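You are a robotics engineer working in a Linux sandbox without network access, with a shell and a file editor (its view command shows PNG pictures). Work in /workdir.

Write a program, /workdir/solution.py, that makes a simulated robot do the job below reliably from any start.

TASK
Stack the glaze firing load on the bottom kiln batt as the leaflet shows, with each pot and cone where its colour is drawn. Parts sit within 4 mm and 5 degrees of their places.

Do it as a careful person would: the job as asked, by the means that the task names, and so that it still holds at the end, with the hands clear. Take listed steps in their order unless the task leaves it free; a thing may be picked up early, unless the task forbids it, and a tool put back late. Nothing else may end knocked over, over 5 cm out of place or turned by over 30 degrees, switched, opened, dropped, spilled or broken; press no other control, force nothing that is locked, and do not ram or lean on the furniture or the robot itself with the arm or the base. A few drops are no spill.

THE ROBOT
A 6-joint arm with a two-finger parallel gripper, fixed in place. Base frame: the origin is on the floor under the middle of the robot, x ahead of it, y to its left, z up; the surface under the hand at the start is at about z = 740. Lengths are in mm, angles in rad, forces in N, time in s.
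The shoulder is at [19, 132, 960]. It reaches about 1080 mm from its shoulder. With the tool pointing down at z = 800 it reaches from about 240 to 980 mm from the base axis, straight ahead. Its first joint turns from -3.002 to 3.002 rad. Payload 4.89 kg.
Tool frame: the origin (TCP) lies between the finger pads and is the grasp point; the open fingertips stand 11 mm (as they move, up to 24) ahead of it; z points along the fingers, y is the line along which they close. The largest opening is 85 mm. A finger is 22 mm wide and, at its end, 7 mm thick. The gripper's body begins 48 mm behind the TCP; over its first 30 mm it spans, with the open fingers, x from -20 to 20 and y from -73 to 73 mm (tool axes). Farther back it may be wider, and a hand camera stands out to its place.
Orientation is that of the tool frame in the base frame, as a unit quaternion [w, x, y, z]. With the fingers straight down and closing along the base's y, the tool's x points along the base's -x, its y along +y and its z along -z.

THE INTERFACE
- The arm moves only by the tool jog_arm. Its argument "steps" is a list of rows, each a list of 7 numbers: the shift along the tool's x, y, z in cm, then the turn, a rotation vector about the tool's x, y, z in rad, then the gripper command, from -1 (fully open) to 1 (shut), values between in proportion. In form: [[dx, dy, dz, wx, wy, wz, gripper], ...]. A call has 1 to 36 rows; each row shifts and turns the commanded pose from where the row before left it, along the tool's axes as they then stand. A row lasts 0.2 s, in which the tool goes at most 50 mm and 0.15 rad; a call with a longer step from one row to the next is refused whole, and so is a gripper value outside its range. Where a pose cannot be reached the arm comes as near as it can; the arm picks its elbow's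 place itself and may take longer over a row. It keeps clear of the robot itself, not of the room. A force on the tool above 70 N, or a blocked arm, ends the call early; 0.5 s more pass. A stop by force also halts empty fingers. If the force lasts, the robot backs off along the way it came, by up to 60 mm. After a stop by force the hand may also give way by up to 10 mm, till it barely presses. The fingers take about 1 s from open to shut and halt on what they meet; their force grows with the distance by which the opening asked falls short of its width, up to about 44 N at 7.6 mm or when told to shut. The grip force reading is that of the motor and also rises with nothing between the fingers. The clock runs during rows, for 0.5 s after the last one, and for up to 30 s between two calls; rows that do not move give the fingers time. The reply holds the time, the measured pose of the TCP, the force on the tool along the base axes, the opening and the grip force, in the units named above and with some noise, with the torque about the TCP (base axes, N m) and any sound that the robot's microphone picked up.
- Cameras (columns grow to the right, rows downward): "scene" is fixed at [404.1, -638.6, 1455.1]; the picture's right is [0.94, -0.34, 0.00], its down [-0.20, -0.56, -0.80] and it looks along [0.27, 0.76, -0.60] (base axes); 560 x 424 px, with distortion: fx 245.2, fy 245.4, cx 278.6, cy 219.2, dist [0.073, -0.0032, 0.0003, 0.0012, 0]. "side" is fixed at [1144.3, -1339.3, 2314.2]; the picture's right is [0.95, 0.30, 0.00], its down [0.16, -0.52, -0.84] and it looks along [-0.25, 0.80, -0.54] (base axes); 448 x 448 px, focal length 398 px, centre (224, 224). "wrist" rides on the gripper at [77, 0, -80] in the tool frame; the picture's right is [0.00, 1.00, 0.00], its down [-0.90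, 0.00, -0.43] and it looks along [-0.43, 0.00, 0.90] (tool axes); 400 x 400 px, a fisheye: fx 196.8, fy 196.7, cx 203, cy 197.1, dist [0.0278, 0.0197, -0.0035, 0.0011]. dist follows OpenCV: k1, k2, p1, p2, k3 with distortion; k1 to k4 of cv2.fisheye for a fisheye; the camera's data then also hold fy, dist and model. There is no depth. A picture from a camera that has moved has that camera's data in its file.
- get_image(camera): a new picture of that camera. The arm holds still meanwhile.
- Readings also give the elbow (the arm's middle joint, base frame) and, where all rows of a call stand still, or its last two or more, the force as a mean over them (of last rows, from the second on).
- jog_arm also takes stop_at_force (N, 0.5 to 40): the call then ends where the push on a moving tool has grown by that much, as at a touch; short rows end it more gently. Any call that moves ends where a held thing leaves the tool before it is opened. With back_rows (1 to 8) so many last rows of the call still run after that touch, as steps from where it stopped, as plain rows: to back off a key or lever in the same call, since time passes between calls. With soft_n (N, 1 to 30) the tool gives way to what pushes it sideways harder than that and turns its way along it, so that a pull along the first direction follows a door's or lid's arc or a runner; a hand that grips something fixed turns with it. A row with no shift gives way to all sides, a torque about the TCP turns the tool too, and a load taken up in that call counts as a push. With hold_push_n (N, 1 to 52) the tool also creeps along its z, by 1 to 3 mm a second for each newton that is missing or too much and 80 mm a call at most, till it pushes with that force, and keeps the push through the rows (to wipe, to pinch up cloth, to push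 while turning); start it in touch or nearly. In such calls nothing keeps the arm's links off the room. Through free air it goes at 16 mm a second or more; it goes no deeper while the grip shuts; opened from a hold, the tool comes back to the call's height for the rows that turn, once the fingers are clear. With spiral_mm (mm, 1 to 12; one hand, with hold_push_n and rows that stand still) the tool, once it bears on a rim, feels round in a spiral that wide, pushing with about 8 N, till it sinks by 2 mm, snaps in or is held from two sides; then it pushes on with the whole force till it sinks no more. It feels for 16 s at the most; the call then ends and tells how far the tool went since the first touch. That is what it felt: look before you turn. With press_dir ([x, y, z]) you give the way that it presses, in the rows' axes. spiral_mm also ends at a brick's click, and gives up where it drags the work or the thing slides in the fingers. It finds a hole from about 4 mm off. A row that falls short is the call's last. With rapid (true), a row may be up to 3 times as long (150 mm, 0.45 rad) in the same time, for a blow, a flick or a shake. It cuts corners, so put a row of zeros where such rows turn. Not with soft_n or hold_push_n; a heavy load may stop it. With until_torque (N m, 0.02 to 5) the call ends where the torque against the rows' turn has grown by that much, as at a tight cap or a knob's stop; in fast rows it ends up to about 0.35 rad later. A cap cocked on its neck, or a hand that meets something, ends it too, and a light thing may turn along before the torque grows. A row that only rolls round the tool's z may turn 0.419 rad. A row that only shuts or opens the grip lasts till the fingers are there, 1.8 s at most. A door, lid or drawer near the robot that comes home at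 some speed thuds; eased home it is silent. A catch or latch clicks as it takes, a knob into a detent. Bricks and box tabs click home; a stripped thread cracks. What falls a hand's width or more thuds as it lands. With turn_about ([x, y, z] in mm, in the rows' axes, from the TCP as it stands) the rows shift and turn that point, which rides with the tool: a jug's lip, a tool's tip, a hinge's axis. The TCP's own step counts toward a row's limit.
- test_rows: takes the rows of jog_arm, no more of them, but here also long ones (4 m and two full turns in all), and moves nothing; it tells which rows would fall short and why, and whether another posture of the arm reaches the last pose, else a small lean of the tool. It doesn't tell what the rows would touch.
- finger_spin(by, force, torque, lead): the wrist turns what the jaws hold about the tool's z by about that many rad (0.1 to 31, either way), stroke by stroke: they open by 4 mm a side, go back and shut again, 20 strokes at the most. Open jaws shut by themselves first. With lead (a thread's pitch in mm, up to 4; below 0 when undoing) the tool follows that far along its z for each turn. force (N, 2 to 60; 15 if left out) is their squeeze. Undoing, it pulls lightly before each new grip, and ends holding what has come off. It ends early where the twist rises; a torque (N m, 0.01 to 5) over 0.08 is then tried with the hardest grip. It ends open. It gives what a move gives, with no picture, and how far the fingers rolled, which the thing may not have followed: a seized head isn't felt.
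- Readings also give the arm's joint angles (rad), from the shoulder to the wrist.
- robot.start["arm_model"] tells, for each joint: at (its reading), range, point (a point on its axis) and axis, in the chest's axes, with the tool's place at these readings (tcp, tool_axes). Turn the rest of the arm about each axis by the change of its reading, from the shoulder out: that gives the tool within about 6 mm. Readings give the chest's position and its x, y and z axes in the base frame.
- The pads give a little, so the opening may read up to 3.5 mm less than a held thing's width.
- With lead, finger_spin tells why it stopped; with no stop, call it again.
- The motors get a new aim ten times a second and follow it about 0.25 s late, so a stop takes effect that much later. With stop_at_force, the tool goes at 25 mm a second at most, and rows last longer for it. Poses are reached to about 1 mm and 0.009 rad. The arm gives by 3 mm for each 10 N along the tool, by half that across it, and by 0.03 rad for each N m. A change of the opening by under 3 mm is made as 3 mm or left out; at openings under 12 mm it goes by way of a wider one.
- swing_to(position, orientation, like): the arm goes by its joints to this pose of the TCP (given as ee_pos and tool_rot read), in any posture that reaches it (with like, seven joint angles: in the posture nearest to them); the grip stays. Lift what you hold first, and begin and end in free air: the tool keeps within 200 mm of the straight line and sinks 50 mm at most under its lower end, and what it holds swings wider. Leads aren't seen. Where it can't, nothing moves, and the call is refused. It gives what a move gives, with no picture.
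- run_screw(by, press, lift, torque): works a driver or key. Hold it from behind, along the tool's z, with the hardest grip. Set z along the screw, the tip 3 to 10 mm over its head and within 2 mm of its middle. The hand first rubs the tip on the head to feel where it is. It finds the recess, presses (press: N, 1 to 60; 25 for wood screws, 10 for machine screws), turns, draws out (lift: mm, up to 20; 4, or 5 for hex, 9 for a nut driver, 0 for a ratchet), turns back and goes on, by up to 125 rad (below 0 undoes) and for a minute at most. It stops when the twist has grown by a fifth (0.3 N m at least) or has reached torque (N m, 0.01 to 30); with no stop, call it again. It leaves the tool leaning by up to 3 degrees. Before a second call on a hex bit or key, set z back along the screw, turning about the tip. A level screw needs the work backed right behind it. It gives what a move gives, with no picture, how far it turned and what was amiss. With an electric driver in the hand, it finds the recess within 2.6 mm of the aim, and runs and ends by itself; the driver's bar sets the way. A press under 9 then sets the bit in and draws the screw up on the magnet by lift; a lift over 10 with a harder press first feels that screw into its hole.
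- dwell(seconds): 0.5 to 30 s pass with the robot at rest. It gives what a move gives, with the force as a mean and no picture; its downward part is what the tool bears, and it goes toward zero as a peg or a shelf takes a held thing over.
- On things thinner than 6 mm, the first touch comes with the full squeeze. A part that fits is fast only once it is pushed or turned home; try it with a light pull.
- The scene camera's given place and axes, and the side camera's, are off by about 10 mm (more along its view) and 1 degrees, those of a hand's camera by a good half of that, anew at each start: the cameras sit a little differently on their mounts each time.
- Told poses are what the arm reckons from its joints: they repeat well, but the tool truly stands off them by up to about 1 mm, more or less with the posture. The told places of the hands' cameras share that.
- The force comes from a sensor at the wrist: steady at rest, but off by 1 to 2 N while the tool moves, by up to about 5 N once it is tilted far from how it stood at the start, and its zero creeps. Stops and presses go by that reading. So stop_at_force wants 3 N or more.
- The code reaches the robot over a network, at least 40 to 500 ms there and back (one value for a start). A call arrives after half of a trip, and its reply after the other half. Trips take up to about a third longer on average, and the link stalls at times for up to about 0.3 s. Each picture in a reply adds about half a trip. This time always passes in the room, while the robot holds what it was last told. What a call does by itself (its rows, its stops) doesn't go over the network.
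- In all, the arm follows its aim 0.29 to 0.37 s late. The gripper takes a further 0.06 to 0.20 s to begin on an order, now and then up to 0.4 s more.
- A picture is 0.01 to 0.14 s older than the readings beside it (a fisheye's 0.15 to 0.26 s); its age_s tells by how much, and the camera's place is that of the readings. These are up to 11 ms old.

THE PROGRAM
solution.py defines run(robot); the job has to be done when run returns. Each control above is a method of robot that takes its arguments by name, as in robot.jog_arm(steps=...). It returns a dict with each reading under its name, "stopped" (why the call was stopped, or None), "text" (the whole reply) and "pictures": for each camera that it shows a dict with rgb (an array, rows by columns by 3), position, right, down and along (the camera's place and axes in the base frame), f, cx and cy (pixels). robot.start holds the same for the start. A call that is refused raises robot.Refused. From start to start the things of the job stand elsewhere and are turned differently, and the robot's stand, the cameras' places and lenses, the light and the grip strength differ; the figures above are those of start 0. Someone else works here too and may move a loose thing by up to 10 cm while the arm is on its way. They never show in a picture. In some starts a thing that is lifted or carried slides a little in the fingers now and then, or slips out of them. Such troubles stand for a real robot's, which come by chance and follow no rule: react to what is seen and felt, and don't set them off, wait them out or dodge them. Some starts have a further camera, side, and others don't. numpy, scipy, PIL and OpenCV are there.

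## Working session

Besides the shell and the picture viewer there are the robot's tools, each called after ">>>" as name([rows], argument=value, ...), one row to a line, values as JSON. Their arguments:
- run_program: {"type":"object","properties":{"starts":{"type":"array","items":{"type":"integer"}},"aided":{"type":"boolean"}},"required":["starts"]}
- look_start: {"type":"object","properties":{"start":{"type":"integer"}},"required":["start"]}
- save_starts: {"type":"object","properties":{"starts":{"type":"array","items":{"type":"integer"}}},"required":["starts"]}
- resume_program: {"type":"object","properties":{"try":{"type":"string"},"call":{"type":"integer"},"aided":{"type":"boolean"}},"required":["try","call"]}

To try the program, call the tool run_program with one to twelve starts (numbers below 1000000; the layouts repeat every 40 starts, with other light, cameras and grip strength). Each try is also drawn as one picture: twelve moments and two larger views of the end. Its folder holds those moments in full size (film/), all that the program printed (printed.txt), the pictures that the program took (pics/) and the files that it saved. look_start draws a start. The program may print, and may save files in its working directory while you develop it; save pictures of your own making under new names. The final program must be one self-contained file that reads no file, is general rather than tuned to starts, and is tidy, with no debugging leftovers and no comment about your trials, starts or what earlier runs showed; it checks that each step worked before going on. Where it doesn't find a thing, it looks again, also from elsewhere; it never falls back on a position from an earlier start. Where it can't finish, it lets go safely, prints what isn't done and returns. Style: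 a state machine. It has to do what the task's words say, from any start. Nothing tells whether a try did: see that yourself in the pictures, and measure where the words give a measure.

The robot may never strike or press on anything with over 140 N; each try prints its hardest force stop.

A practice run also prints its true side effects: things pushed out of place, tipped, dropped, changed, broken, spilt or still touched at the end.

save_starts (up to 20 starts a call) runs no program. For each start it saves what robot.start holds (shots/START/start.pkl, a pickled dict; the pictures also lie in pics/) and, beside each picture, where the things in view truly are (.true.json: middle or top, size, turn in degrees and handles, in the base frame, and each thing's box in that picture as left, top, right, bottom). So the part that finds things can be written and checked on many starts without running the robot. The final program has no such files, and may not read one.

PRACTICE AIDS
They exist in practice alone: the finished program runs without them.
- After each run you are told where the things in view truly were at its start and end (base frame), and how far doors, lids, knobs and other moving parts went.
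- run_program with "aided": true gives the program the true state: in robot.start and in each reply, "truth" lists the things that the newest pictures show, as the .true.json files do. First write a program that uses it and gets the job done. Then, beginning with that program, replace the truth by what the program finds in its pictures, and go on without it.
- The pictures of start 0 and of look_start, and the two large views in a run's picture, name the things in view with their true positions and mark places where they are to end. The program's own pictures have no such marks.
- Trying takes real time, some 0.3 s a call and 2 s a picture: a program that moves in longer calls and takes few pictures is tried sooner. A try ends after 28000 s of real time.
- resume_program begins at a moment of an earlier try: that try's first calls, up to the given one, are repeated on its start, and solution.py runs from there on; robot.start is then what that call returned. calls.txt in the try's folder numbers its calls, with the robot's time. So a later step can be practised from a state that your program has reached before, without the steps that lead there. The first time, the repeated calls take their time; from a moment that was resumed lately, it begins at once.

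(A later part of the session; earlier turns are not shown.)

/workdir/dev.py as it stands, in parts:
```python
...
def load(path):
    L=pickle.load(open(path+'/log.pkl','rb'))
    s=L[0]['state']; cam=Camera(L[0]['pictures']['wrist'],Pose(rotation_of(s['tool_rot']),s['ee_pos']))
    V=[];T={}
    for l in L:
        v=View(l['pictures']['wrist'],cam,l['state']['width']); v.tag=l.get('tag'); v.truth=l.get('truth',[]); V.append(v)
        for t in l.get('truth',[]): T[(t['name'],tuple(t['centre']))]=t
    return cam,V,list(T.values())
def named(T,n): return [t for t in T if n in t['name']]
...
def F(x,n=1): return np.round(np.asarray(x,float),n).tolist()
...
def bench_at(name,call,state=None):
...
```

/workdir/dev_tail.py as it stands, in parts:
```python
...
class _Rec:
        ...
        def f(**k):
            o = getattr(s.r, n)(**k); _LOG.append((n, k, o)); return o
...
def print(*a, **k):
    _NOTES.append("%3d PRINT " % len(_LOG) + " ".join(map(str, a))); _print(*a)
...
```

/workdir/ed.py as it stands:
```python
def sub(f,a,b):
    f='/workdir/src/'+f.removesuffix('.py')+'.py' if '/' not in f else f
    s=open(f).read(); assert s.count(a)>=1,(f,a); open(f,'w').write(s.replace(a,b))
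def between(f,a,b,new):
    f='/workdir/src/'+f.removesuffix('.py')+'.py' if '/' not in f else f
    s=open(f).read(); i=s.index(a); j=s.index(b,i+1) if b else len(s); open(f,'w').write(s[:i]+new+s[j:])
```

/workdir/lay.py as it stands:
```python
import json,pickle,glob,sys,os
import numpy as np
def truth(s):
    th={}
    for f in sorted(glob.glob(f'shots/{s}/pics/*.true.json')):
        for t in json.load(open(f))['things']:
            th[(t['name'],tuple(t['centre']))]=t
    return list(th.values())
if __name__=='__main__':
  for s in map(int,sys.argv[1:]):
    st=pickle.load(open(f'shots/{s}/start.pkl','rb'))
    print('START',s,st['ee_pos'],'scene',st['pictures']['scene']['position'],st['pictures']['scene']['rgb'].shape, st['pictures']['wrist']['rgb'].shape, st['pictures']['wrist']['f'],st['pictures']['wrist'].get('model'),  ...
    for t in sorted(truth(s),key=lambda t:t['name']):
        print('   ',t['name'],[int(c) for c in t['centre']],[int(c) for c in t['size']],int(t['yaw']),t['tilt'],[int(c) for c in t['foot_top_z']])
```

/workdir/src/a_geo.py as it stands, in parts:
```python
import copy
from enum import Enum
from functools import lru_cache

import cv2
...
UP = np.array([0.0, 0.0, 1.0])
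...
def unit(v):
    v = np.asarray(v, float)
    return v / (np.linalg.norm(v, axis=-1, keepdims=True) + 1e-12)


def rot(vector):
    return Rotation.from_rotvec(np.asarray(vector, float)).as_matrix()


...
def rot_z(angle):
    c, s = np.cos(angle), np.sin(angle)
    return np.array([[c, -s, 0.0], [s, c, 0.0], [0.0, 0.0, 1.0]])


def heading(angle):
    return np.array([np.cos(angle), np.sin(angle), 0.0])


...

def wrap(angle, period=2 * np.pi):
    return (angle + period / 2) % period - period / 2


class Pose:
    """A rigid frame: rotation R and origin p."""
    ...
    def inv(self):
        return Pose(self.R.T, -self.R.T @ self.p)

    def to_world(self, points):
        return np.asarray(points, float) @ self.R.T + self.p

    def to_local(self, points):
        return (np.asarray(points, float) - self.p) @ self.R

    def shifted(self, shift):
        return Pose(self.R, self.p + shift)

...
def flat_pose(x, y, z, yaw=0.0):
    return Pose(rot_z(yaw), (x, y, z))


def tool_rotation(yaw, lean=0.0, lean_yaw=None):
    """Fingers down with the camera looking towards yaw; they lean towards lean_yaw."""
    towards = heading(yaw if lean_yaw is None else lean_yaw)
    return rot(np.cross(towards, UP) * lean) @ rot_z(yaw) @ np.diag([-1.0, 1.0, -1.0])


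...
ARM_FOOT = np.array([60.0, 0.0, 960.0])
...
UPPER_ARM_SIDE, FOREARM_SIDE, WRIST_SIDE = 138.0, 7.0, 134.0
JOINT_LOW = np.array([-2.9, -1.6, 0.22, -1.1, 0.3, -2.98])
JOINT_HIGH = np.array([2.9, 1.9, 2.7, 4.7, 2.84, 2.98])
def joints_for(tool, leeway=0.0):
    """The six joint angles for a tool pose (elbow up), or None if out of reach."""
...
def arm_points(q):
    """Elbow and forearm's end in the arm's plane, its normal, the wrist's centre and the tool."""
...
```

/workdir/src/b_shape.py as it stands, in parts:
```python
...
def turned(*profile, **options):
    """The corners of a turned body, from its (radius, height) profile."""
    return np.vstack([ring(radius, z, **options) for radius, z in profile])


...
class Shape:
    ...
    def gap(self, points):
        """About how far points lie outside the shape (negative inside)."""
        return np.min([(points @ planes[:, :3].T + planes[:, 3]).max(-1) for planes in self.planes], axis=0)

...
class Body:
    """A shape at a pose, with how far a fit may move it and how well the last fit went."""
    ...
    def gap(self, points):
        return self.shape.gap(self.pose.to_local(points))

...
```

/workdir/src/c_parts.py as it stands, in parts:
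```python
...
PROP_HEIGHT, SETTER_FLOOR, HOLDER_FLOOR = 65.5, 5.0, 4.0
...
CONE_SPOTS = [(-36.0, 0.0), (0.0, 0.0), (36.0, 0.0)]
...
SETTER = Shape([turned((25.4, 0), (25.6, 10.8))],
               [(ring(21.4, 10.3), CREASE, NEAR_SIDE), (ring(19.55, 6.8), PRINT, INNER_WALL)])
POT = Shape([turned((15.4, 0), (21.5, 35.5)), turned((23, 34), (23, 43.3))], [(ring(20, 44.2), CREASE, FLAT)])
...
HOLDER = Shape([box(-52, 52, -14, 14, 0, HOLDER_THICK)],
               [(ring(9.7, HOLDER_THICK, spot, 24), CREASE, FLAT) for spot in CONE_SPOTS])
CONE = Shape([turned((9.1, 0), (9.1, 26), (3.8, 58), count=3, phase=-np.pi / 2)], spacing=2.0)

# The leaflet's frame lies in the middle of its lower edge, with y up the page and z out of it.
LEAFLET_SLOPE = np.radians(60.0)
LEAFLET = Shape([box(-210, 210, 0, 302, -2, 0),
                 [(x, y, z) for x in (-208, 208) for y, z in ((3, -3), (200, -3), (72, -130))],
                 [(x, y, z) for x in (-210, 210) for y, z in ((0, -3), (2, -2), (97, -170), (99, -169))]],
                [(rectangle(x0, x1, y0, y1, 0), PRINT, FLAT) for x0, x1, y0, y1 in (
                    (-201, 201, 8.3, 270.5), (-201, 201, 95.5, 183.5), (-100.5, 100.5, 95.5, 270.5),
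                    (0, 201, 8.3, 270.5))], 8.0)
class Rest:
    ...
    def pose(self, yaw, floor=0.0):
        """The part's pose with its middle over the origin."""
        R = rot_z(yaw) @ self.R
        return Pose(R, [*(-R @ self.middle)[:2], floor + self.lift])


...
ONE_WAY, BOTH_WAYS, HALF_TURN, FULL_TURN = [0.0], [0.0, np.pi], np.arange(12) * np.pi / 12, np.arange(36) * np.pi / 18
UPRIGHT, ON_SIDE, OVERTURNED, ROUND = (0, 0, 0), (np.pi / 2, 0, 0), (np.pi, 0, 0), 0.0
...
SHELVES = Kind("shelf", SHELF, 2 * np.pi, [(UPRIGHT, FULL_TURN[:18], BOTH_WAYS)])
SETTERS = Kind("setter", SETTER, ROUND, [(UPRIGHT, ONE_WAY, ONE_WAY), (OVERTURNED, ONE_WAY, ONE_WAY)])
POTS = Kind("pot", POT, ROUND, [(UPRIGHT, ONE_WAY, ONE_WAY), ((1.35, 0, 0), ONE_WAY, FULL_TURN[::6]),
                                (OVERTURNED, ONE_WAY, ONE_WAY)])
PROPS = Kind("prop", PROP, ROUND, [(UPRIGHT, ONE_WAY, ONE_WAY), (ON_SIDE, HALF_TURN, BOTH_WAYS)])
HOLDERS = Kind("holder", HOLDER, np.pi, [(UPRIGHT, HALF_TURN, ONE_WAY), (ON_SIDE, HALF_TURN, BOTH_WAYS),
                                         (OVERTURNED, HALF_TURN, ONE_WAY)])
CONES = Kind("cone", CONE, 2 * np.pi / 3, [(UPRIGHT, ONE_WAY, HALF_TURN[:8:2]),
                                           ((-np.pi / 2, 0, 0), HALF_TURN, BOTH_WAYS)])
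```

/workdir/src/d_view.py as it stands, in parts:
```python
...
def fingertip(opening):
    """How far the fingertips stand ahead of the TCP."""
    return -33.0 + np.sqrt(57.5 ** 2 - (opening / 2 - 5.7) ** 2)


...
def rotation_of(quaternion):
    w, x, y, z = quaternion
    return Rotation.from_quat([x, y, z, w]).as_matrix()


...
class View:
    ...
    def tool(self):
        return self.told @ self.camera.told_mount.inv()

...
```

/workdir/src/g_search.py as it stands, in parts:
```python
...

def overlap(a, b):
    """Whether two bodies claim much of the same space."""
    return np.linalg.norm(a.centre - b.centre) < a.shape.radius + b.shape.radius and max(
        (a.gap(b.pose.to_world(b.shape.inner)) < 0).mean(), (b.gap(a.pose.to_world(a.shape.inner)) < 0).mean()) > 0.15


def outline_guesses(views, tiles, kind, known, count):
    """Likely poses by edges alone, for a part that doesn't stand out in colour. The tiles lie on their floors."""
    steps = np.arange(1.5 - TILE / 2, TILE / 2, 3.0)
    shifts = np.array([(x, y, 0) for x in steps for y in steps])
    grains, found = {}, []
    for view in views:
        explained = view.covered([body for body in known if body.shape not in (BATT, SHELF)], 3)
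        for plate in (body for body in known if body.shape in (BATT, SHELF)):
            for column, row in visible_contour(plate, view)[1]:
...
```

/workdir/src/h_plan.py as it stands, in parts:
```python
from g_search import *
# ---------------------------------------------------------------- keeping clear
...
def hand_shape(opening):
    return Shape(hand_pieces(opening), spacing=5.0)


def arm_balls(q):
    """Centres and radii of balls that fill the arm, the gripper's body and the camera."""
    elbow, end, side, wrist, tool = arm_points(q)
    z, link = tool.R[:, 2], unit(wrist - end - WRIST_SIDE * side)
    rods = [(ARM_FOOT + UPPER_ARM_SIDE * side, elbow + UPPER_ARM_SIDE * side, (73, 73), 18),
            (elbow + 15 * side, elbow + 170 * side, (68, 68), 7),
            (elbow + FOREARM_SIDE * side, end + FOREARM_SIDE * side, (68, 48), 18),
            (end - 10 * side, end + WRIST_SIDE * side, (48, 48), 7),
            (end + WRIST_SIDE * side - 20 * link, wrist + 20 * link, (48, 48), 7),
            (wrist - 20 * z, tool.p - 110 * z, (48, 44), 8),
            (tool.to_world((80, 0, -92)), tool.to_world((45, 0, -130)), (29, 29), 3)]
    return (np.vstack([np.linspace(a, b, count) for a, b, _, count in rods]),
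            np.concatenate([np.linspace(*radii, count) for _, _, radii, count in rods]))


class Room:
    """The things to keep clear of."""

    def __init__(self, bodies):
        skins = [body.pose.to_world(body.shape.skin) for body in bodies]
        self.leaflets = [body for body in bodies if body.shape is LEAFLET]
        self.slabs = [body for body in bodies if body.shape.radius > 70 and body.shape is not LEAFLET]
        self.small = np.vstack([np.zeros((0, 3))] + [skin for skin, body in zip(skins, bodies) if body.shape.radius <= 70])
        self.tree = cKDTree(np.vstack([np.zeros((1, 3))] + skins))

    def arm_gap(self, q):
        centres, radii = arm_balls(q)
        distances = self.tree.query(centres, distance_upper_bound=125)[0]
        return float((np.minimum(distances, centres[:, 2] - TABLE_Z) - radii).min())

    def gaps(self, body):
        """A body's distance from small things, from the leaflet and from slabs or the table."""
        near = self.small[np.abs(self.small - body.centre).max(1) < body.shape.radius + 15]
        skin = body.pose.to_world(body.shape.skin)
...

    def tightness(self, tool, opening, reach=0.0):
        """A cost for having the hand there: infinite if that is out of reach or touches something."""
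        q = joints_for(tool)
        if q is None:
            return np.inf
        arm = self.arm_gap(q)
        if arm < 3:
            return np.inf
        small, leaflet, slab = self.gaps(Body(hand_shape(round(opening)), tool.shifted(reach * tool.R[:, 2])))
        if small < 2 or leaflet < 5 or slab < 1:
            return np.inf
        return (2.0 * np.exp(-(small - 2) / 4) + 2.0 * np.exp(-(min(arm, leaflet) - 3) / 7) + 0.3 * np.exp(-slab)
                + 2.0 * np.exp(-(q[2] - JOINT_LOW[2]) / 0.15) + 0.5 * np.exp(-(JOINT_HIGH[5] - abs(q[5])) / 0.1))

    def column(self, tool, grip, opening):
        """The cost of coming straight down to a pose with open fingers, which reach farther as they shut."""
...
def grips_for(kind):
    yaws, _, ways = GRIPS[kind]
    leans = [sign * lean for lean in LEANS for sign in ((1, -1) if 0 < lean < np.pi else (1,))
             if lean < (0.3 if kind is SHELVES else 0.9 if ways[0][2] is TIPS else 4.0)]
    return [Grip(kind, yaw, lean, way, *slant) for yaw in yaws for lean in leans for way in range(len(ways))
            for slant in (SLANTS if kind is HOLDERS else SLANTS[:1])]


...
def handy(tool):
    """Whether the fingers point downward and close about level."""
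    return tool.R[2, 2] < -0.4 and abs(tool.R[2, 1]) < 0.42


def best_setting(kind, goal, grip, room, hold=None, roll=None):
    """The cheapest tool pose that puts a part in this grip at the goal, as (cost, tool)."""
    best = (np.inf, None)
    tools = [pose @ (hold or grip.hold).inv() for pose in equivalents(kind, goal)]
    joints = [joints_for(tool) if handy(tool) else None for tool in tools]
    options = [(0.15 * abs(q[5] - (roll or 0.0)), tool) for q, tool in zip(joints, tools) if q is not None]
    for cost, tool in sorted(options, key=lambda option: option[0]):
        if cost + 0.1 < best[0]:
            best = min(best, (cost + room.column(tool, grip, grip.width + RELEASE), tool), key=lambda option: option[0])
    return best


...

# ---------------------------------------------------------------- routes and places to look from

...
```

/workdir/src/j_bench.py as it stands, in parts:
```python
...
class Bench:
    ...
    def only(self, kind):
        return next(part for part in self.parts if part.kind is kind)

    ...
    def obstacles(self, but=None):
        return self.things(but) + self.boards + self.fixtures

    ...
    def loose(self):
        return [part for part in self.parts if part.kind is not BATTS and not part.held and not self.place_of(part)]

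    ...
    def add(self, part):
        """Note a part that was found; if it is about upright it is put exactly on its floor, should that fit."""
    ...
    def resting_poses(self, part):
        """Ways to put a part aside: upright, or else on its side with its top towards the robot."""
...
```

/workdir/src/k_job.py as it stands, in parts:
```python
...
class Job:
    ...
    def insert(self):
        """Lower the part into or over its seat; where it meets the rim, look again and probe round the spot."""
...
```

```bash
cd /workdir; export OMP_NUM_THREADS=1 OPENBLAS_NUM_THREADS=1; grep -h "plates\|camera" runs/011_start9/notes.txt | cut -c1-220;  grep -h "plates\|camera" runs/01[01]_start21/notes.txt | cut -c1-220; cat > t.py <<'E'
from dev import *
st,L,_=pickle.load(open('runs/011_start9/log.pkl','rb'))
print([t for t in L[279][2]['truth'] if 'leaf' in t['name']], set(t['name'] for l in L for t in l[2].get('truth',[])))
Lf=Body(LEAFLET,Pose(rot_z(np.radians(80.3))@rot([LEAFLET_SLOPE,0,0]),[556,129,743.5]))
R=Room([Lf])
for c in (262,263,270,282,295,296):
    o=L[c-1][2]; q=np.delete(o['joint angles'],2); tool=Pose(rotation_of(o['tool_rot']),o['ee_pos'])
    ce,ra=arm_balls(q); d=R.tree.query(ce)[0]-ra
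    print(c,F(q,3),F(joints_for(tool,.2),3),F(R.arm_gap(q)),d.argmin(),F(ce[d.argmin()]),F(Lf.pose.to_local(ce[d.argmin()])),F(arm_points(q)[4].p-tool.p))
E
python t.py; cat /tmp/m1.txt /tmp/m2.txt
```

```text
 13   56 plates <849.7 178.8 740.0 y175.0 t0.0> <710.1 433.4 769.8 y94.7 t0.0> <554.3 127.8 743.5 y80.2 t60.0> 0.78 0.73 0.47
 21   99 plates <849.3 178.6 740.0 y175.0 t0.0> <710.0 433.4 769.2 y94.7 t0.0> <554.5 128.0 743.5 y80.3 t60.0> 0.79 0.75 [-0.12 2.54 -1.24 -0.23 0.17 -0.37] [-0.04 0.05]
 45  205 camera [-0.20 2.43 -0.79 -0.23 0.17 -0.38] <849.2 178.6 740.0 y175.0 t0.0> <709.8 433.0 769.1 y94.8 t0.0>
 13   52 plates <806.0 135.2 740.0 y179.7 t0.0> <723.5 420.7 769.5 y100.5 t0.0> <557.3 176.1 743.5 y84.8 t60.0> 0.74 0.69 0.46
 21   91 plates <805.8 135.2 740.0 y179.6 t0.0> <723.3 420.7 769.5 y100.4 t0.0> <557.3 176.3 743.5 y84.8 t60.0> 0.77 0.71 [-5.69 0.47 -8.99 0.37 0.41 1.12] [0.01 -0.01]
 45  187 camera [-5.61 0.55 -8.63 0.40 0.38 1.13] <805.8 135.1 740.0 y179.6 t0.0> <723.3 420.5 769.2 y100.5 t0.0>
 13   53 plates <806.0 135.2 740.0 y179.7 t0.0> <723.5 420.8 769.3 y100.5 t0.0> <557.4 176.2 743.5 y84.8 t60.0> 0.75 0.70 0.45
 21   93 plates <805.8 135.1 740.0 y179.6 t0.0> <723.3 420.6 769.5 y100.4 t0.0> <557.3 176.3 743.5 y84.8 t60.0> 0.77 0.71 [-5.67 0.44 -8.99 0.36 0.40 1.11] [0.01 -0.01]
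 45  190 camera [-5.60 0.54 -8.63 0.39 0.38 1.12] <805.7 135.1 740.0 y179.6 t0.0> <723.3 420.5 769.2 y100.5 t0.0>
[] {'round setter', 'blue thumb pot', 'teal thumb pot', 'perforated shelf', 'kiln prop', 'green thumb pot', 'bottom kiln batt', 'red firing cone', 'white firing cone', 'cone holder', 'yellow thumb pot', 'pink thumb pot'}
262 [0.251, 1.248, 0.712, 2.339, 1.148, -0.798] [0.251, 1.249, 0.712, 2.34, 1.147, -0.798] 12.9 16 [393.2, 227.9, 1086.9] [70.0, 386.0, 18.3] [0.1, -0.3, 0.5]
263 [0.251, 1.248, 0.712, 2.339, 1.145, -0.798] [0.25, 1.247, 0.713, 2.338, 1.145, -0.798] 12.9 16 [393.2, 227.9, 1086.9] [70.0, 386.0, 18.3] [-0.1, 0.6, -0.5]
270 [0.251, 1.248, 0.709, 2.335, 1.148, -0.81] [0.252, 1.249, 0.707, 2.333, 1.149, -0.81] 12.9 16 [393.2, 227.9, 1086.9] [70.0, 386.0, 18.3] [-0.0, -0.5, -0.0]
282 [0.246, 1.267, 0.66, 2.278, 1.124, -0.874] [0.247, 1.267, 0.66, 2.279, 1.123, -0.876] 5.0 16 [396.6, 226.8, 1079.7] [69.5, 377.9, 17.7] [0.3, -1.1, -0.6]
295 [0.288, 1.248, 0.735, 2.443, 1.241, 2.571] [0.289, 1.248, 0.735, 2.442, 1.243, 2.571] 16.8 16 [384.5, 240.1, 1086.9] [80.6, 391.3, 9.1] [0.2, -0.4, -0.2]
296 [0.29, 1.248, 0.733, 2.443, 1.248, 2.569] [0.29, 1.247, 0.734, 2.445, 1.248, 2.569] 17.0 16 [384.0, 240.7, 1086.9] [81.1, 391.5, 8.6] [0.3, -0.3, -0.1]
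011_start21 326 326
011_start26 332 332
```

```bash
cd /workdir; export OMP_NUM_THREADS=1 OPENBLAS_NUM_THREADS=1; cat > t.py <<'E'
from dev import *
import re
def rel(q,lf):
    elbow,end,side,wrist,tool=arm_points(q); a=ARM_FOOT+138*side; u=unit(elbow-ARM_FOOT)
    p=lf.to_world((0,302,0)); e=lf.R[:,0]; n=unit(np.cross(u,e)); n*=np.sign(n[2])
    t,s,d=np.linalg.solve(np.column_stack([u,-e,-n]),p-a)
    return d,t,s,np.degrees(np.arcsin(n@side))
def LF(x,y,a): return Pose(rot_z(np.radians(a))@rot([LEAFLET_SLOPE,0,0]),[x,y,743.5])
print('start0',F(rel(np.array([.246,1.271,.7,2,1.5,0]),LF(561,62,88))))
for r in sorted(glob.glob('runs/009*')+glob.glob('runs/01[01]*')):
    if not os.path.exists(r+'/notes.txt'): continue
    t=[l for l in open(r+'/notes.txt') if ' plates ' in l]
    if not t: continue
    x,y,z,a=re.findall(r'<([-\d.]+) ([-\d.]+) ([-\d.]+) y([-\d.]+)',t[-1])[2]; lf=LF(float(x),float(y),float(a))
    st,L,*_=pickle.load(open(r+'/log.pkl','rb')); out=[]
    for i,(n,k,o) in enumerate(L):
        if n=='jog_arm':
            q=np.delete(o['joint angles'],2); d,t,s,ang=rel(q,lf)
            if 0<t<480 and abs(s)<215: out.append((round(d,1),round(t),round(s),round(ang),i+1,F(q[:3],3)))
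    print(r,sorted(out)[:3])
E
python t.py
```

```text
start0 [75.3, 395.2, 157.8, 4.9]
runs/009_start0 [(np.float64(78.7), 327, 21, -2, 78, [-0.152, 1.201, 0.695]), (np.float64(78.7), 327, 21, -2, 79, [-0.152, 1.201, 0.695]), (np.float64(86.2), 325, 22, -3, 80, [-0.152, 1.178, 0.688])]
runs/009_start1 [(np.float64(70.5), 347, 55, 0, 231, [0.11, 1.243, 0.639]), (np.float64(71.9), 347, 56, 0, 232, [0.11, 1.239, 0.646]), (np.float64(79.9), 345, 56, 0, 233, [0.11, 1.216, 0.641])]
runs/009_start2 [(np.float64(92.0), 343, -77, -4, 77, [-0.25, 1.182, 0.667]), (np.float64(92.0), 343, -77, -4, 78, [-0.25, 1.182, 0.667]), (np.float64(99.2), 341, -76, -5, 79, [-0.25, 1.161, 0.656])]
runs/009_start3 [(np.float64(95.0), 335, -105, -10, 73, [-0.449, 1.168, 0.784]), (np.float64(95.7), 334, -104, -10, 72, [-0.447, 1.166, 0.792]), (np.float64(96.7), 336, -81, -8, 236, [-0.379, 1.164, 0.653])]
runs/009_start5 [(np.float64(103.5), 322, 8, -4, 105, [-0.126, 1.127, 0.831]), (np.float64(103.5), 322, 8, -4, 106, [-0.126, 1.127, 0.831]), (np.float64(108.7), 303, -50, -10, 49, [-0.335, 1.091, 0.853])]
runs/009_start6 [(np.float64(-259.3), 34, 29, 34, 1, [-0.649, -0.054, 1.656]), (np.float64(91.1), 294, -36, -8, 78, [-0.36, 1.126, 0.829]), (np.float64(91.1), 294, -36, -8, 79, [-0.36, 1.126, 0.829])]
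runs/010_start21 [(np.float64(-380.7), 44, -93, -22, 1, [0.298, -0.003, 1.607]), (np.float64(67.3), 392, 36, 6, 236, [0.251, 1.288, 0.63]), (np.float64(67.3), 392, 36, 6, 237, [0.251, 1.288, 0.63])]
runs/010_start29 [(np.float64(77.7), 341, -166, -9, 63, [-0.332, 1.22, 0.586]), (np.float64(77.7), 341, -166, -9, 64, [-0.332, 1.22, 0.586]), (np.float64(83.6), 426, 92, 5, 244, [0.393, 1.274, 0.625])]
runs/010_start6 [(np.float64(-259.3), 34, 29, 34, 1, [-0.649, -0.054, 1.656]), (np.float64(85.7), 288, -87, -13, 92, [-0.538, 1.138, 0.822]), (np.float64(85.7), 288, -87, -13, 93, [-0.538, 1.138, 0.822])]
runs/011_start13 [(np.float64(733.1), 477, 172, -49, 531, [-0.934, 0.712, 1.255]), (np.float64(746.3), 463, 40, -34, 575, [-0.625, 0.583, 1.396]), (np.float64(757.7), 425, 47, -39, 606, [-0.716, 0.564, 1.426])]
runs/011_start18 [(np.float64(-408.9), 25, 134, 3, 1, [0.935, -0.049, 1.651]), (np.float64(-277.9), 41, -26, 86, 12, [-0.646, 0.318, 1.232]), (np.float64(87.9), 421, 167, 1, 249, [1.073, 1.26, 0.73])]
runs/011_start21 [(np.float64(-380.7), 44, -93, -22, 1, [0.298, -0.003, 1.607]), (np.float64(105.9), 274, -185, -12, 77, [-0.485, 1.054, 1.005]), (np.float64(105.9), 274, -185, -12, 78, [-0.485, 1.054, 1.007])]
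runs/011_start22 [(np.float64(86.5), 330, 150, -2, 232, [0.0, 1.182, 0.677]), (np.float64(86.6), 330, 151, -2, 233, [0.002, 1.182, 0.677]), (np.float64(93.2), 328, 151, -2, 234, [0.002, 1.162, 0.665])]
runs/011_start26 [(np.float64(88.5), 369, -85, -16, 78, [-0.536, 1.225, 0.81]), (np.float64(88.5), 369, -85, -16, 79, [-0.536, 1.225, 0.81]), (np.float64(98.7), 363, -79, -17, 80, [-0.536, 1.196, 0.813])]
runs/011_start27 [(np.float64(88.0), 322, 80, -3, 53, [-0.202, 1.169, 0.768]), (np.float64(88.3), 322, 80, -3, 51, [-0.202, 1.168, 0.773]), (np.float64(88.3), 322, 80, -3, 52, [-0.202, 1.168, 0.773])]
runs/011_start4 [(np.float64(96.8), 303, 17, -12, 63, [-0.482, 1.126, 0.819]), (np.float64(97.4), 303, 18, -12, 64, [-0.482, 1.124, 0.819]), (np.float64(104.5), 299, 21, -13, 65, [-0.482, 1.1, 0.815])]
runs/011_start9 [(np.float64(77.5), 396, 69, 8, 282, [0.246, 1.267, 0.66]), (np.float64(85.4), 395, 69, 8, 262, [0.251, 1.248, 0.712]), (np.float64(85.4), 395, 69, 8, 263, [0.251, 1.248, 0.712])]
```

```bash
cd /workdir; export OMP_NUM_THREADS=1 OPENBLAS_NUM_THREADS=1; cat > t.py <<'E'
from dev import *
for name in ('011_start21','011_start26'):
    B=bench_at(name,300,'CHOOSE'); h=B.only(HOLDERS); print(name,h.pose.p,np.degrees(h.pose.yaw),np.linalg.norm((h.pose.p-ARM_FOOT)[:2]),np.degrees(np.arctan2(*(h.pose.p-ARM_FOOT)[1::-1])),[(F(b.pose.p),F(np.degrees(b.pose.yaw))) for b in B.boards])
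    print([ (F(p.p),F(np.degrees(p.yaw))) for p in B.resting_poses(h)])
    others=B.obstacles(h); here=Room([*others,h]); there=Room(others); ok=[]
    t0=time.time()
    for g in grips_for(HOLDERS):
        tool=h.pose@g.approach
        if handy(tool) and joints_for(tool) is not None:
            c=here.column(tool,g,g.opening)
            if c<np.inf: ok.append((g.cost+c,g,F(there.gaps(Body(h.shape,(tool@g.hold).shifted(3*UP)))),F(here.arm_gap(joints_for(tool)))))
    print(time.time()-t0)
    for c,g,gaps,ag in sorted(ok,key=lambda o:o[0])[:8]: print(F(c),F(g.sort,2),F(np.degrees(g.slant)),gaps,ag,[F(best_setting(HOLDERS,p,g,there)[0]) for p in B.resting_poses(h)])
E
python t.py
```

```text
011_start21 [937.28534482 508.69889819 748.99573189] 103.74355154969761 1014.1026305321293 30.10754569152649 [([777.5, -137.0, 740.0], 88.4), ([796.6, 434.0, 740.0], 100.5)]
[([774.8, -84.3, 749.0], -6.7), ([767.6, -163.9, 749.0], -13.0), ([704.2, -198.4, 749.0], -17.1)]
3.5410046577453613
011_start26 [958.87912581 424.183887   748.99966881] 106.14692425269966 993.9394613364001 25.262772041848045 [([844.3, -243.5, 740.0], -88.1), ([844.3, 335.0, 740.0], -87.6)]
[([747.0, -226.8, 749.0], -18.3), ([800.2, -178.2, 749.0], -13.5), ([759.2, -305.9, 749.0], -23.6)]
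2.8670263290405273
```

```bash
cd /workdir; export OMP_NUM_THREADS=1 OPENBLAS_NUM_THREADS=1; cat > t.py <<'E'
from dev import *
for name in ('011_start21','011_start26'):
    B=bench_at(name,300,'CHOOSE'); h=B.only(HOLDERS)
    others=B.obstacles(h); here=Room([*others,h]); there=Room(others); ok=[]
    print(name,F(B.leaflet.pose.p),[(p.kind.name,F(p.pose.p,0)) for p in B.loose()],[F(f.pose.p) for f in B.fixtures])
    for g in grips_for(HOLDERS):
        tool=h.pose@g.approach; q=joints_for(tool)
        if handy(tool) and q is not None:
            reach=fingertip(g.width)-fingertip(g.opening)
            hand=Body(hand_shape(round(g.opening)),tool.shifted(reach*tool.R[:,2]))
            ok.append((here.arm_gap(q),g,F(q,2),F(here.gaps(hand)),F(there.gaps(hand)),F(g.opening)))
    for c,g,*r in sorted(ok,key=lambda o:-o[0])[:14]: print(F(c),F(g.sort,2),F(np.degrees(g.slant)),*r)
E
python t.py; python - <<'E'
import sys; sys.path.insert(0,'/workdir')
from t_feas import *
for s in range(40):
    T=truth(s); h=named(T,'holder')[0]; c=np.array(h['centre'],float); az=np.arctan2(c[1],c[0]-60)
    rs=[np.hypot(t['centre'][0]-60,t['centre'][1]) for t in T if 'holder' not in t['name']]
    print(s,'r',round(np.hypot(c[0]-60,c[1])),'az',round(np.degrees(az)),'rel',round(np.degrees(wrap(np.radians(h['yaw'])-az,np.pi))),'t',h['tilt'],'| max other',round(max(rs)),end=';  ' if s%2==0 else '\n')
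E
```

```text
011_start21 [557.3, 176.3, 743.5] [('holder', [937.0, 509.0, 749.0]), ('cone', [825.0, 500.0, 749.0]), ('cone', [849.0, 382.0, 749.0]), ('cone', [835.0, 442.0, 749.0])] [[723.3, 420.5, 769.2], [836.2, 441.4, 749.0]]
11.6 [7.0, -0.7, 3.14] 71.0 [0.27, 1.25, 0.84, 2.73, 1.26, 2.59] [6.2, 40.0, -1.8] [15.5, 40.0, -1.8] 85.0
9.5 [6.0, -0.7, 3.14] 71.0 [0.28, 1.26, 0.82, 2.72, 1.27, 2.6] [5.0, 40.0, -1.8] [21.7, 40.0, -1.8] 85.0
8.6 [7.0, -0.56, 3.14] 71.0 [0.29, 1.26, 0.73, 2.51, 1.34, 2.57] [6.4, 40.0, -1.8] [25.6, 40.0, -1.8] 85.0
7.6 [7.0, -0.7, 3.14] 66.0 [0.25, 1.26, 0.81, 2.68, 1.2, 2.5] [7.3, 40.0, -1.8] [10.1, 40.0, -1.8] 82.4
7.1 [5.0, -0.7, 3.14] 71.0 [0.3, 1.26, 0.8, 2.72, 1.28, 2.61] [5.5, 40.0, -1.8] [13.5, 40.0, -1.8] 85.0
6.7 [1.0, -0.7, 3.14] 71.0 [0.32, 1.27, 0.78, 2.7, 1.29, 2.63] [-0.5, 40.0, 2.2] [8.2, 40.0, 2.2] 85.0
6.2 [6.0, -0.56, 3.14] 71.0 [0.3, 1.27, 0.71, 2.5, 1.35, 2.59] [6.2, 40.0, -1.8] [24.6, 40.0, -1.8] 85.0
5.5 [6.0, -0.7, 3.14] 66.0 [0.26, 1.26, 0.8, 2.68, 1.21, 2.51] [6.9, 40.0, -1.8] [16.8, 40.0, -1.8] 82.4
4.7 [7.0, -0.56, 3.14] 66.0 [0.27, 1.27, 0.7, 2.47, 1.29, 2.48] [8.0, 40.0, -1.8] [21.2, 40.0, -1.8] 82.4
4.0 [0.0, -0.7, 3.14] 71.0 [0.32, 1.28, 0.77, 2.71, 1.29, 2.63] [-1.7, 40.0, -1.8] [5.6, 40.0, -1.8] 85.0
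3.4 [5.0, -0.56, 3.14] 71.0 [0.32, 1.28, 0.68, 2.49, 1.36, 2.6] [5.5, 40.0, -1.8] [13.5, 40.0, -1.8] 85.0
2.9 [5.0, -0.7, 3.14] 66.0 [0.28, 1.27, 0.78, 2.67, 1.21, 2.53] [5.0, 40.0, -1.8] [19.9, 40.0, -1.8] 82.4
2.2 [6.0, -0.56, 3.14] 66.0 [0.29, 1.28, 0.69, 2.47, 1.3, 2.5] [7.4, 40.0, -1.8] [26.3, 40.0, -1.8] 82.4
2.2 [1.0, -0.7, 3.14] 66.0 [0.3, 1.28, 0.75, 2.66, 1.23, 2.55] [1.5, 40.0, 2.2] [8.1, 40.0, 2.2] 82.4
011_start26 [602.5, 54.4, 743.6] [('holder', [959.0, 424.0, 749.0]), ('cone', [882.0, 397.0, 749.0]), ('cone', [887.0, 277.0, 749.0]), ('cone', [884.0, 337.0, 749.0])] [[769.7, 332.6, 769.2], [883.7, 337.0, 749.0]]
20.4 [7.0, -0.56, 3.14] 71.0 [0.18, 1.22, 0.79, 2.5, 1.27, 2.44] [-2.9, 40.0, -1.8] [-2.9, 40.0, -1.8] 85.0
19.6 [6.0, -0.56, 3.14] 71.0 [0.19, 1.23, 0.79, 2.51, 1.28, 2.45] [-7.4, 40.0, -1.8] [-7.4, 40.0, -1.8] 85.0
19.3 [1.0, -0.56, 3.14] 71.0 [0.23, 1.23, 0.77, 2.5, 1.29, 2.49] [-0.5, 40.0, 2.2] [6.4, 40.0, 2.2] 85.0
19.2 [1.0, -0.7, 3.14] 71.0 [0.21, 1.22, 0.87, 2.71, 1.2, 2.5] [-0.9, 40.0, 2.2] [-0.9, 40.0, 2.2] 85.0
18.5 [5.0, -0.56, 3.14] 71.0 [0.21, 1.23, 0.78, 2.51, 1.28, 2.47] [0.3, 40.0, -1.8] [0.3, 40.0, -1.8] 85.0
16.8 [0.0, -0.56, 3.14] 71.0 [0.23, 1.24, 0.77, 2.51, 1.29, 2.48] [-2.0, 40.0, -1.8] [4.3, 40.0, -1.8] 85.0
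16.0 [7.0, -0.56, 3.14] 66.0 [0.17, 1.23, 0.76, 2.46, 1.22, 2.34] [1.6, 40.0, -1.8] [1.6, 40.0, -1.8] 82.4
15.6 [0.0, -0.7, 3.14] 71.0 [0.21, 1.23, 0.87, 2.71, 1.2, 2.5] [-1.7, 40.0, -1.8] [-1.2, 40.0, -1.8] 85.0
15.3 [6.0, -0.56, 3.14] 66.0 [0.18, 1.24, 0.76, 2.46, 1.23, 2.36] [-7.0, 40.0, -1.8] [-7.0, 40.0, -1.8] 82.4
15.2 [1.0, -0.7, 3.14] 66.0 [0.19, 1.23, 0.84, 2.65, 1.14, 2.41] [-0.8, 40.0, 2.2] [-0.8, 40.0, 2.2] 82.4
15.0 [1.0, -0.56, 3.14] 66.0 [0.22, 1.24, 0.74, 2.46, 1.25, 2.39] [1.0, 40.0, 2.2] [2.8, 40.0, 2.2] 82.4
14.8 [4.0, -0.56, 3.14] 71.0 [0.25, 1.25, 0.75, 2.5, 1.31, 2.5] [-1.9, 40.0, -1.6] [0.9, 40.0, -1.6] 85.0
14.1 [5.0, -0.56, 3.14] 66.0 [0.2, 1.24, 0.75, 2.46, 1.24, 2.37] [-4.3, 40.0, -1.8] [-4.3, 40.0, -1.8] 82.4
13.9 [4.0, -0.7, 3.14] 71.0 [0.23, 1.24, 0.85, 2.71, 1.21, 2.52] [-6.5, 40.0, -1.2] [-6.5, 40.0, -1.2] 85.0
0 r 929 az 22 rel 33 t 0 | max other 903;  1 r 954 az 21 rel 36 t 12 | max other 897
2 r 968 az 26 rel -59 t 0 | max other 957;  3 r 952 az 26 rel 84 t 0 | max other 931
4 r 906 az 17 rel 52 t 0 | max other 894;  5 r 993 az 27 rel -10 t 0 | max other 902
6 r 931 az 18 rel -24 t 0 | max other 913;  7 r 892 az 12 rel 43 t 0 | max other 960
8 r 1028 az 25 rel -8 t 0 | max other 959;  9 r 1011 az 31 rel 49 t 0 | max other 913
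10 r 969 az 26 rel 52 t 0 | max other 949;  11 r 968 az 27 rel 90 t 0 | max other 897
12 r 954 az 22 rel 50 t 0 | max other 900;  13 r 448 az -12 rel 79 t 9 | max other 917
14 r 944 az 20 rel -31 t 0 | max other 888;  15 r 992 az 18 rel 61 t 0 | max other 988
16 r 966 az 27 rel -6 t 0 | max other 919;  17 r 956 az 23 rel 6 t 0 | max other 936
18 r 1021 az 68 rel -52 t 0 | max other 972;  19 r 938 az 18 rel -66 t 0 | max other 912
20 r 896 az 11 rel 53 t 0 | max other 984;  21 r 1015 az 30 rel 74 t 0 | max other 917
22 r 893 az 14 rel 78 t 0 | max other 942;  23 r 1001 az 25 rel 28 t 0 | max other 971
24 r 942 az 23 rel -72 t 0 | max other 936;  25 r 1003 az 29 rel 49 t 0 | max other 933
26 r 995 az 25 rel 81 t 0 | max other 990;  27 r 889 az 12 rel 48 t 0 | max other 929
28 r 957 az 23 rel 48 t 0 | max other 925;  29 r 1009 az 31 rel -2 t 0 | max other 919
30 r 927 az 19 rel 15 t 0 | max other 935;  31 r 902 az 12 rel -7 t 0 | max other 935
32 r 918 az 19 rel -19 t 32 | max other 917;  33 r 957 az 25 rel 34 t 0 | max other 942
34 r 966 az 30 rel 12 t 0 | max other 915;  35 r 942 az 22 rel -78 t 0 | max other 925
36 r 975 az 19 rel -78 t 0 | max other 960;  37 r 978 az 20 rel -12 t 0 | max other 976
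38 r 952 az 20 rel 69 t 0 | max other 948;  39 r 925 az 21 rel -40 t 0 | max other 931
```

```bash
cd /workdir; cp -r src src_011; cat > e1.py <<'E'
from ed import *
sub('h_plan',"""    rods = [(ARM_FOOT + UPPER_ARM_SIDE * side, elbow + UPPER_ARM_SIDE * side, (73, 73), 18),
""","""    shoulder, upper_arm = ARM_FOOT + UPPER_ARM_SIDE * side, elbow - ARM_FOOT
    rods = [(shoulder, shoulder + 0.75 * upper_arm, (73, 73), 16),
            (shoulder + 0.75 * upper_arm, shoulder + upper_arm, (73, 80), 8),
""")
between('h_plan','class Room:','    def arm_gap','''class Room:
    """The things to keep clear of. With slack, the hand and the arm may come that much closer to them."""

    def __init__(self, bodies, slack=0.0):
        skins = [body.pose.to_world(body.shape.skin) for body in bodies]
        self.leaflets = [body for body in bodies if body.shape is LEAFLET]
        self.slabs = [body for body in bodies if body.shape.radius > 70 and body.shape is not LEAFLET]
        self.small = np.vstack([np.zeros((0, 3))] + [skin for skin, body in zip(skins, bodies) if body.shape.radius <= 70])
        self.tree, self.slack = cKDTree(np.vstack([np.zeros((1, 3))] + skins)), slack

''')
between('h_plan','    def tightness','# ---------------------------------------------------------------- routes','''    def tightness(self, tool, opening):
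        """A cost for having the hand there: infinite if that is out of reach or touches something."""
        q = joints_for(tool, 0.03 * self.slack)
        arm = -np.inf if q is None else self.arm_gap(q) + self.slack
        if arm < 3:
            return np.inf
        small, leaflet, slab = np.add(self.gaps(Body(hand_shape(round(opening)), tool)), self.slack)
        if small < 2 or leaflet < 5 or slab < 1:
            return np.inf
        return (2.0 * np.exp(-(small - 2) / 4) + 2.0 * np.exp(-(min(arm, leaflet) - 3) / 7) + 0.3 * np.exp(-slab)
                + 2.0 * np.exp(-(q[2] - JOINT_LOW[2]) / 0.15) + 0.5 * np.exp(-(JOINT_HIGH[5] - abs(q[5])) / 0.1))

    def column(self, tool, opening):
        """The cost of coming straight down to a pose."""
        cost = 0.0
        for rise in (0, 18, 45, 80):
            cost = max(cost, self.tightness(tool.shifted(rise * UP), opening))
            if cost == np.inf:
                break
        return cost


# ---------------------------------------------------------------- choosing a grip

EVERY_WAY = np.radians(np.arange(0, 360, 15))
LEANS = np.radians([0, 8, 16, 24, 32, 40, 50, 60, 75, 90, 105, 120, 135, 150, 180])
RELEASE = 12.0

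# A way to set the pads on a part, at a height and a place along the hand's heading. That spot lies at a depth
# from the fingertips or, without a depth, as high as their lowest corner and by toe towards that corner.
Way = namedtuple("Way", "cost height depth place toe", defaults=(None, 0.0, 7.0))

# For each kind: the headings of the hand, its greatest lean, the width, and the ways.
GRIPS = {
    SETTERS: (EVERY_WAY, 0.9, 51.0, [Way(0.0, 2.0), Way(0.8, 4.5), Way(0.5, 2.0, toe=0.0), Way(1.5, 2.0, toe=-7.0)]),
    POTS: (EVERY_WAY, np.pi, 46.0, [Way(0.0, 39, 12), Way(0.5, 39, 6)]),
    PROPS: (EVERY_WAY, np.pi, 26.0, [Way(0.0, 48, 14), Way(0.3, 48, 5), Way(0.6, 57, 8), Way(0.8, 34, 5)]),
    SHELVES: (np.radians([90, 270]), 0.3, 31.5, [Way(0.0, -5.0, toe=0.0), Way(1.0, 1.5, toe=0.0)]),
    HOLDERS: (BOTH_WAYS, 0.9, 28.0, [Way(0.0, 2.0), Way(1.0, 6.0)]
              + [Way(abs(place - 6) / 20, 2.0, place=place) for place in (-42, -32, -18, 18, 32, 42)]),
    CONES: (np.radians([0, 60, 120, 180, 240, 300]), 0.9, 13.5, [Way(0.0, 15.0, toe=4.0), Way(1.0, 19.0)]),
}


class Grip:
    """A way to hold a part: hold is the part's pose in the tool frame.

    A rough grip only serves to fetch a part from far off. The fingers come at an angle to the part and turn it
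    as they shut: skewed about the upright, or canted about the part's long axis.
    """

    def __init__(self, kind, yaw, lean, way, skew=0.0, cant=0.0, rough=False):
        self.width, self.rough = GRIPS[kind][2], rough
        self.opening = min(85.0, (self.width + 22 * abs(np.sin(skew))) / np.cos(skew) + 20 * abs(cant) + RELEASE + 2)
        self.cost = way.cost + 1.2 * min(abs(lean), 1.0) ** 1.5 + 2 * abs(skew) + 6 * abs(cant) + 2 * rough
        self.sort = (way, lean) if kind.period == ROUND else (way, lean, yaw)
        R, tip = tool_rotation(yaw, lean), fingertip(self.width)
        spot = way.place * heading(yaw) + way.height * UP
        if kind is CONES:
            spot += 2.25 * np.cos(3 * yaw) * heading(yaw - np.pi / 2)
        if way.depth is None:
            pad = R @ (way.toe * np.clip(lean / 0.45, -1, 1), 0, tip - 4)
            pad[2] = min((R @ (x, 0, tip))[2] for x in (-11, 11))
        else:
            pad = R @ (0, 0, tip - way.depth)
        self.approach = Pose(R, spot - pad)
        self.hold = self.approach.inv()
        if rough:
            low_edge = spot * [1, 0, 0] - [0, np.sign(cant) * self.width / 2, 0]
            self.approach = self.approach.turned((cant, 0, 0), low_edge).turned((0, 0, skew), spot)


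@lru_cache(maxsize=None)
def grips_for(kind):
    yaws, most_lean, _, ways = GRIPS[kind]
    leans = [sign * lean for lean in LEANS if lean <= most_lean for sign in ((1, -1) if 0 < lean < np.pi else (1,))]
    return [Grip(kind, *choice) for choice in product(yaws, leans, ways)]


@lru_cache(maxsize=None)
def rough_grips_for(kind):
    ways = [Way(abs(place) / 25 + height / 6, height, place=place)
            for place in (-52, -42, -30, -15, 0, 15, 30, 42, 52) for height in (2.0, 6.0)]
    skews = np.radians([0, 15, -15, 28, -28, 38, -38, 47, -47, 54, -54])
    choices = product(BOTH_WAYS, np.radians([24, -24, 34, -34, 44, -44]), ways, skews, np.radians([0, 7, -7, 14, -14]))
    return [Grip(kind, *choice, rough=True) for choice in choices] if kind is HOLDERS else []


def equivalents(kind, pose):
    """The poses in which a part of this kind would look the same."""
    turns = EVERY_WAY if kind.period == ROUND else np.arange(0, 2 * np.pi - 0.1, kind.period)
    return [pose @ flat_pose(0, 0, 0, turn) for turn in turns]


def levelled(part):
    """The part's pose; a round one is spun till its y axis lies level."""
    if part.kind.period != ROUND or part.pose.tilt < 0.05:
        return part.pose
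    up = part.pose.R[2]
    return part.pose @ flat_pose(0, 0, 0, np.arctan2(up[1], up[0]))


def handy(tool):
    """Whether the fingers point downward and close about level."""
    return tool.R[2, 2] < -0.4 and abs(tool.R[2, 1]) < 0.42


def best_setting(kind, goal, grip, room, hold=None, roll=0.0):
    """The cheapest tool pose that puts a part in this grip at the goal, as (cost, tool)."""
    best, opening = (np.inf, None), grip.opening if grip.rough else grip.width + RELEASE
    tools = [pose @ (hold or grip.hold).inv() for pose in equivalents(kind, goal)]
    joints = [joints_for(tool, 0.03 * room.slack) if handy(tool) else None for tool in tools]
    options = [(0.15 * abs(q[5] - roll), tool) for q, tool in zip(joints, tools) if q is not None]
    for cost, tool in sorted(options, key=cost_of):
        if cost + 0.1 < best[0]:
            best = min(best, (cost + room.column(tool, opening), tool), key=cost_of)
    return best


def can_shut(part, grip, tool, room):
    """Whether the fingers, which reach farther as they shut, and the part that they turn keep clear of the room."""
    return (all(room.tightness(tool, opening) < np.inf for opening in (grip.width, (grip.width + grip.opening) / 2))
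            and not (grip.rough and min(room.gaps(Body(part.shape, (tool @ grip.hold).shifted(3 * UP)))) < 1))


def plan_move(part, goals, grips, others, shunned=()):
    """The cheapest grip that takes the part and sets it at one of the goals, which are given with their costs.

    Returns (cost, grip, tool at the part, goal).
    """
    here, pose = Room(others if part.kind is SHELVES else [*others, part]), levelled(part)
    there, shutting = Room([other for other in others if not rides_on(other, part)]), Room(others, 1.0)
    options, settings, best = [], {}, (np.inf, None, None, None)
    for grip in grips:
        tool = pose @ grip.approach
        if handy(tool) and joints_for(tool) is not None:
            options.append((grip.cost + 3 * abs(tool.R[2, 1]) + 1.5 * shunned.count(grip), grip, tool))
    for cost, grip, tool in sorted(options, key=cost_of):
        if cost + 0.8 * min(map(cost_of, settings.values()), default=0.0) + 0.15 > best[0]:
            break
        if cost + settings.get(grip.sort, [0.0])[0] < best[0]:
            cost += here.column(tool, grip.opening)
            if cost < best[0] and can_shut(part, grip, tool, shutting):
                if grip.sort not in settings:
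                    settings[grip.sort] = min([(extra + best_setting(part.kind, goal, grip, there)[0], goal)
                                               for extra, goal in goals], key=cost_of, default=(np.inf, None))
                best = min(best, (cost + settings[grip.sort][0], grip, tool, settings[grip.sort][1]), key=cost_of)
    return best


''')
sub('h_plan','key=lambda option: option[0]','key=cost_of')
sub('a_geo','from enum import Enum\nfrom functools import lru_cache\n','from collections import namedtuple\nfrom enum import Enum\nfrom functools import lru_cache\nfrom itertools import product\n')
sub('a_geo','def wrap(','''def cost_of(option):
    return option[0]


def wrap(''')
sub('c_parts','''# The leaflet's frame''','''# For the parts that bear others in hollows: what goes in, and where it stands.
HOLLOWS = {HOLDER: (CONE, [(*spot, HOLDER_FLOOR) for spot in CONE_SPOTS]), SETTER: (POT, [(0, 0, SETTER_FLOOR)])}

# The leaflet's frame''')
between('g_search','def overlap(','def outline_guesses','''def rides_on(body, base):
    """Whether a body stands in a hollow of another."""
    shape, seats = HOLLOWS.get(base.shape, (None, None))
    return (body.shape is shape and body.pose.tilt < 0.3
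            and np.linalg.norm(base.pose.to_world(seats) - body.pose.p, axis=1).min() < 7)


def overlap(a, b):
    """Whether two bodies claim much of the same space."""
    if np.linalg.norm(a.centre - b.centre) > a.shape.radius + b.shape.radius or rides_on(a, b) or rides_on(b, a):
        return False
    return max((one.gap(other.pose.to_world(other.shape.inner)) < 0).mean() for one, other in ((a, b), (b, a))) > 0.15


''')
E
python e1.py; grep -n "key=lambda" src/*.py | cut -c1-170
```

```text
src/g_search.py:114:        return sorted(found, key=lambda guess: -guess[0])
src/g_search.py:122:    return sorted(showing, key=lambda view: np.linalg.norm(view.place.p - point))[:count]
src/g_search.py:165:    return max(tries, key=lambda one: one.support * np.exp(-(np.linalg.norm(one.centre - part.centre) / 12) ** 2))
src/g_search.py:171:    start = max(tries[:2], key=lambda one: one.score)
src/g_search.py:174:    return max(tries, key=lambda one: one.score)
src/g_search.py:238:    for strength, poses in sorted(found, key=lambda guess: -guess[0])[:40]:
src/g_search.py:251:            best = max((refine(one, near, known, give) for one in tries for give in (LEVEL, None)), key=lambda one: one.score)
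src/g_search.py:253:                best = max(best, polish(best, near, known), key=lambda one: one.score)
src/g_search.py:266:    for _, batt, shelf in sorted(pairs, key=lambda pair: -pair[0]):
src/g_search.py:285:    plate.pose = max(tries, key=lambda one: one.support).pose
src/g_search.py:317:    leaflets = [Body(LEAFLET, pose, LEVEL, "white") for _, pose in sorted(guesses, key=lambda guess: -guess[0])[:3]]
src/g_search.py:321:    best = max(leaflets, key=lambda leaflet: leaflet.support)
src/g_search.py:370:    grey, white = sorted(others, key=lambda index: brightness[index])
src/j_bench.py:208:        self.parts.append(max(options, key=lambda one: one.score * (0.85 if one is part else 1)))
src/j_bench.py:221:        for part in sorted(candidates, key=lambda one: -one.rank):
src/j_bench.py:270:        for _, point in sorted(spots, key=lambda spot: spot[0]):
src/k_job.py:242:        pairs.sort(key=lambda pair: self.urgency(*pair))
```

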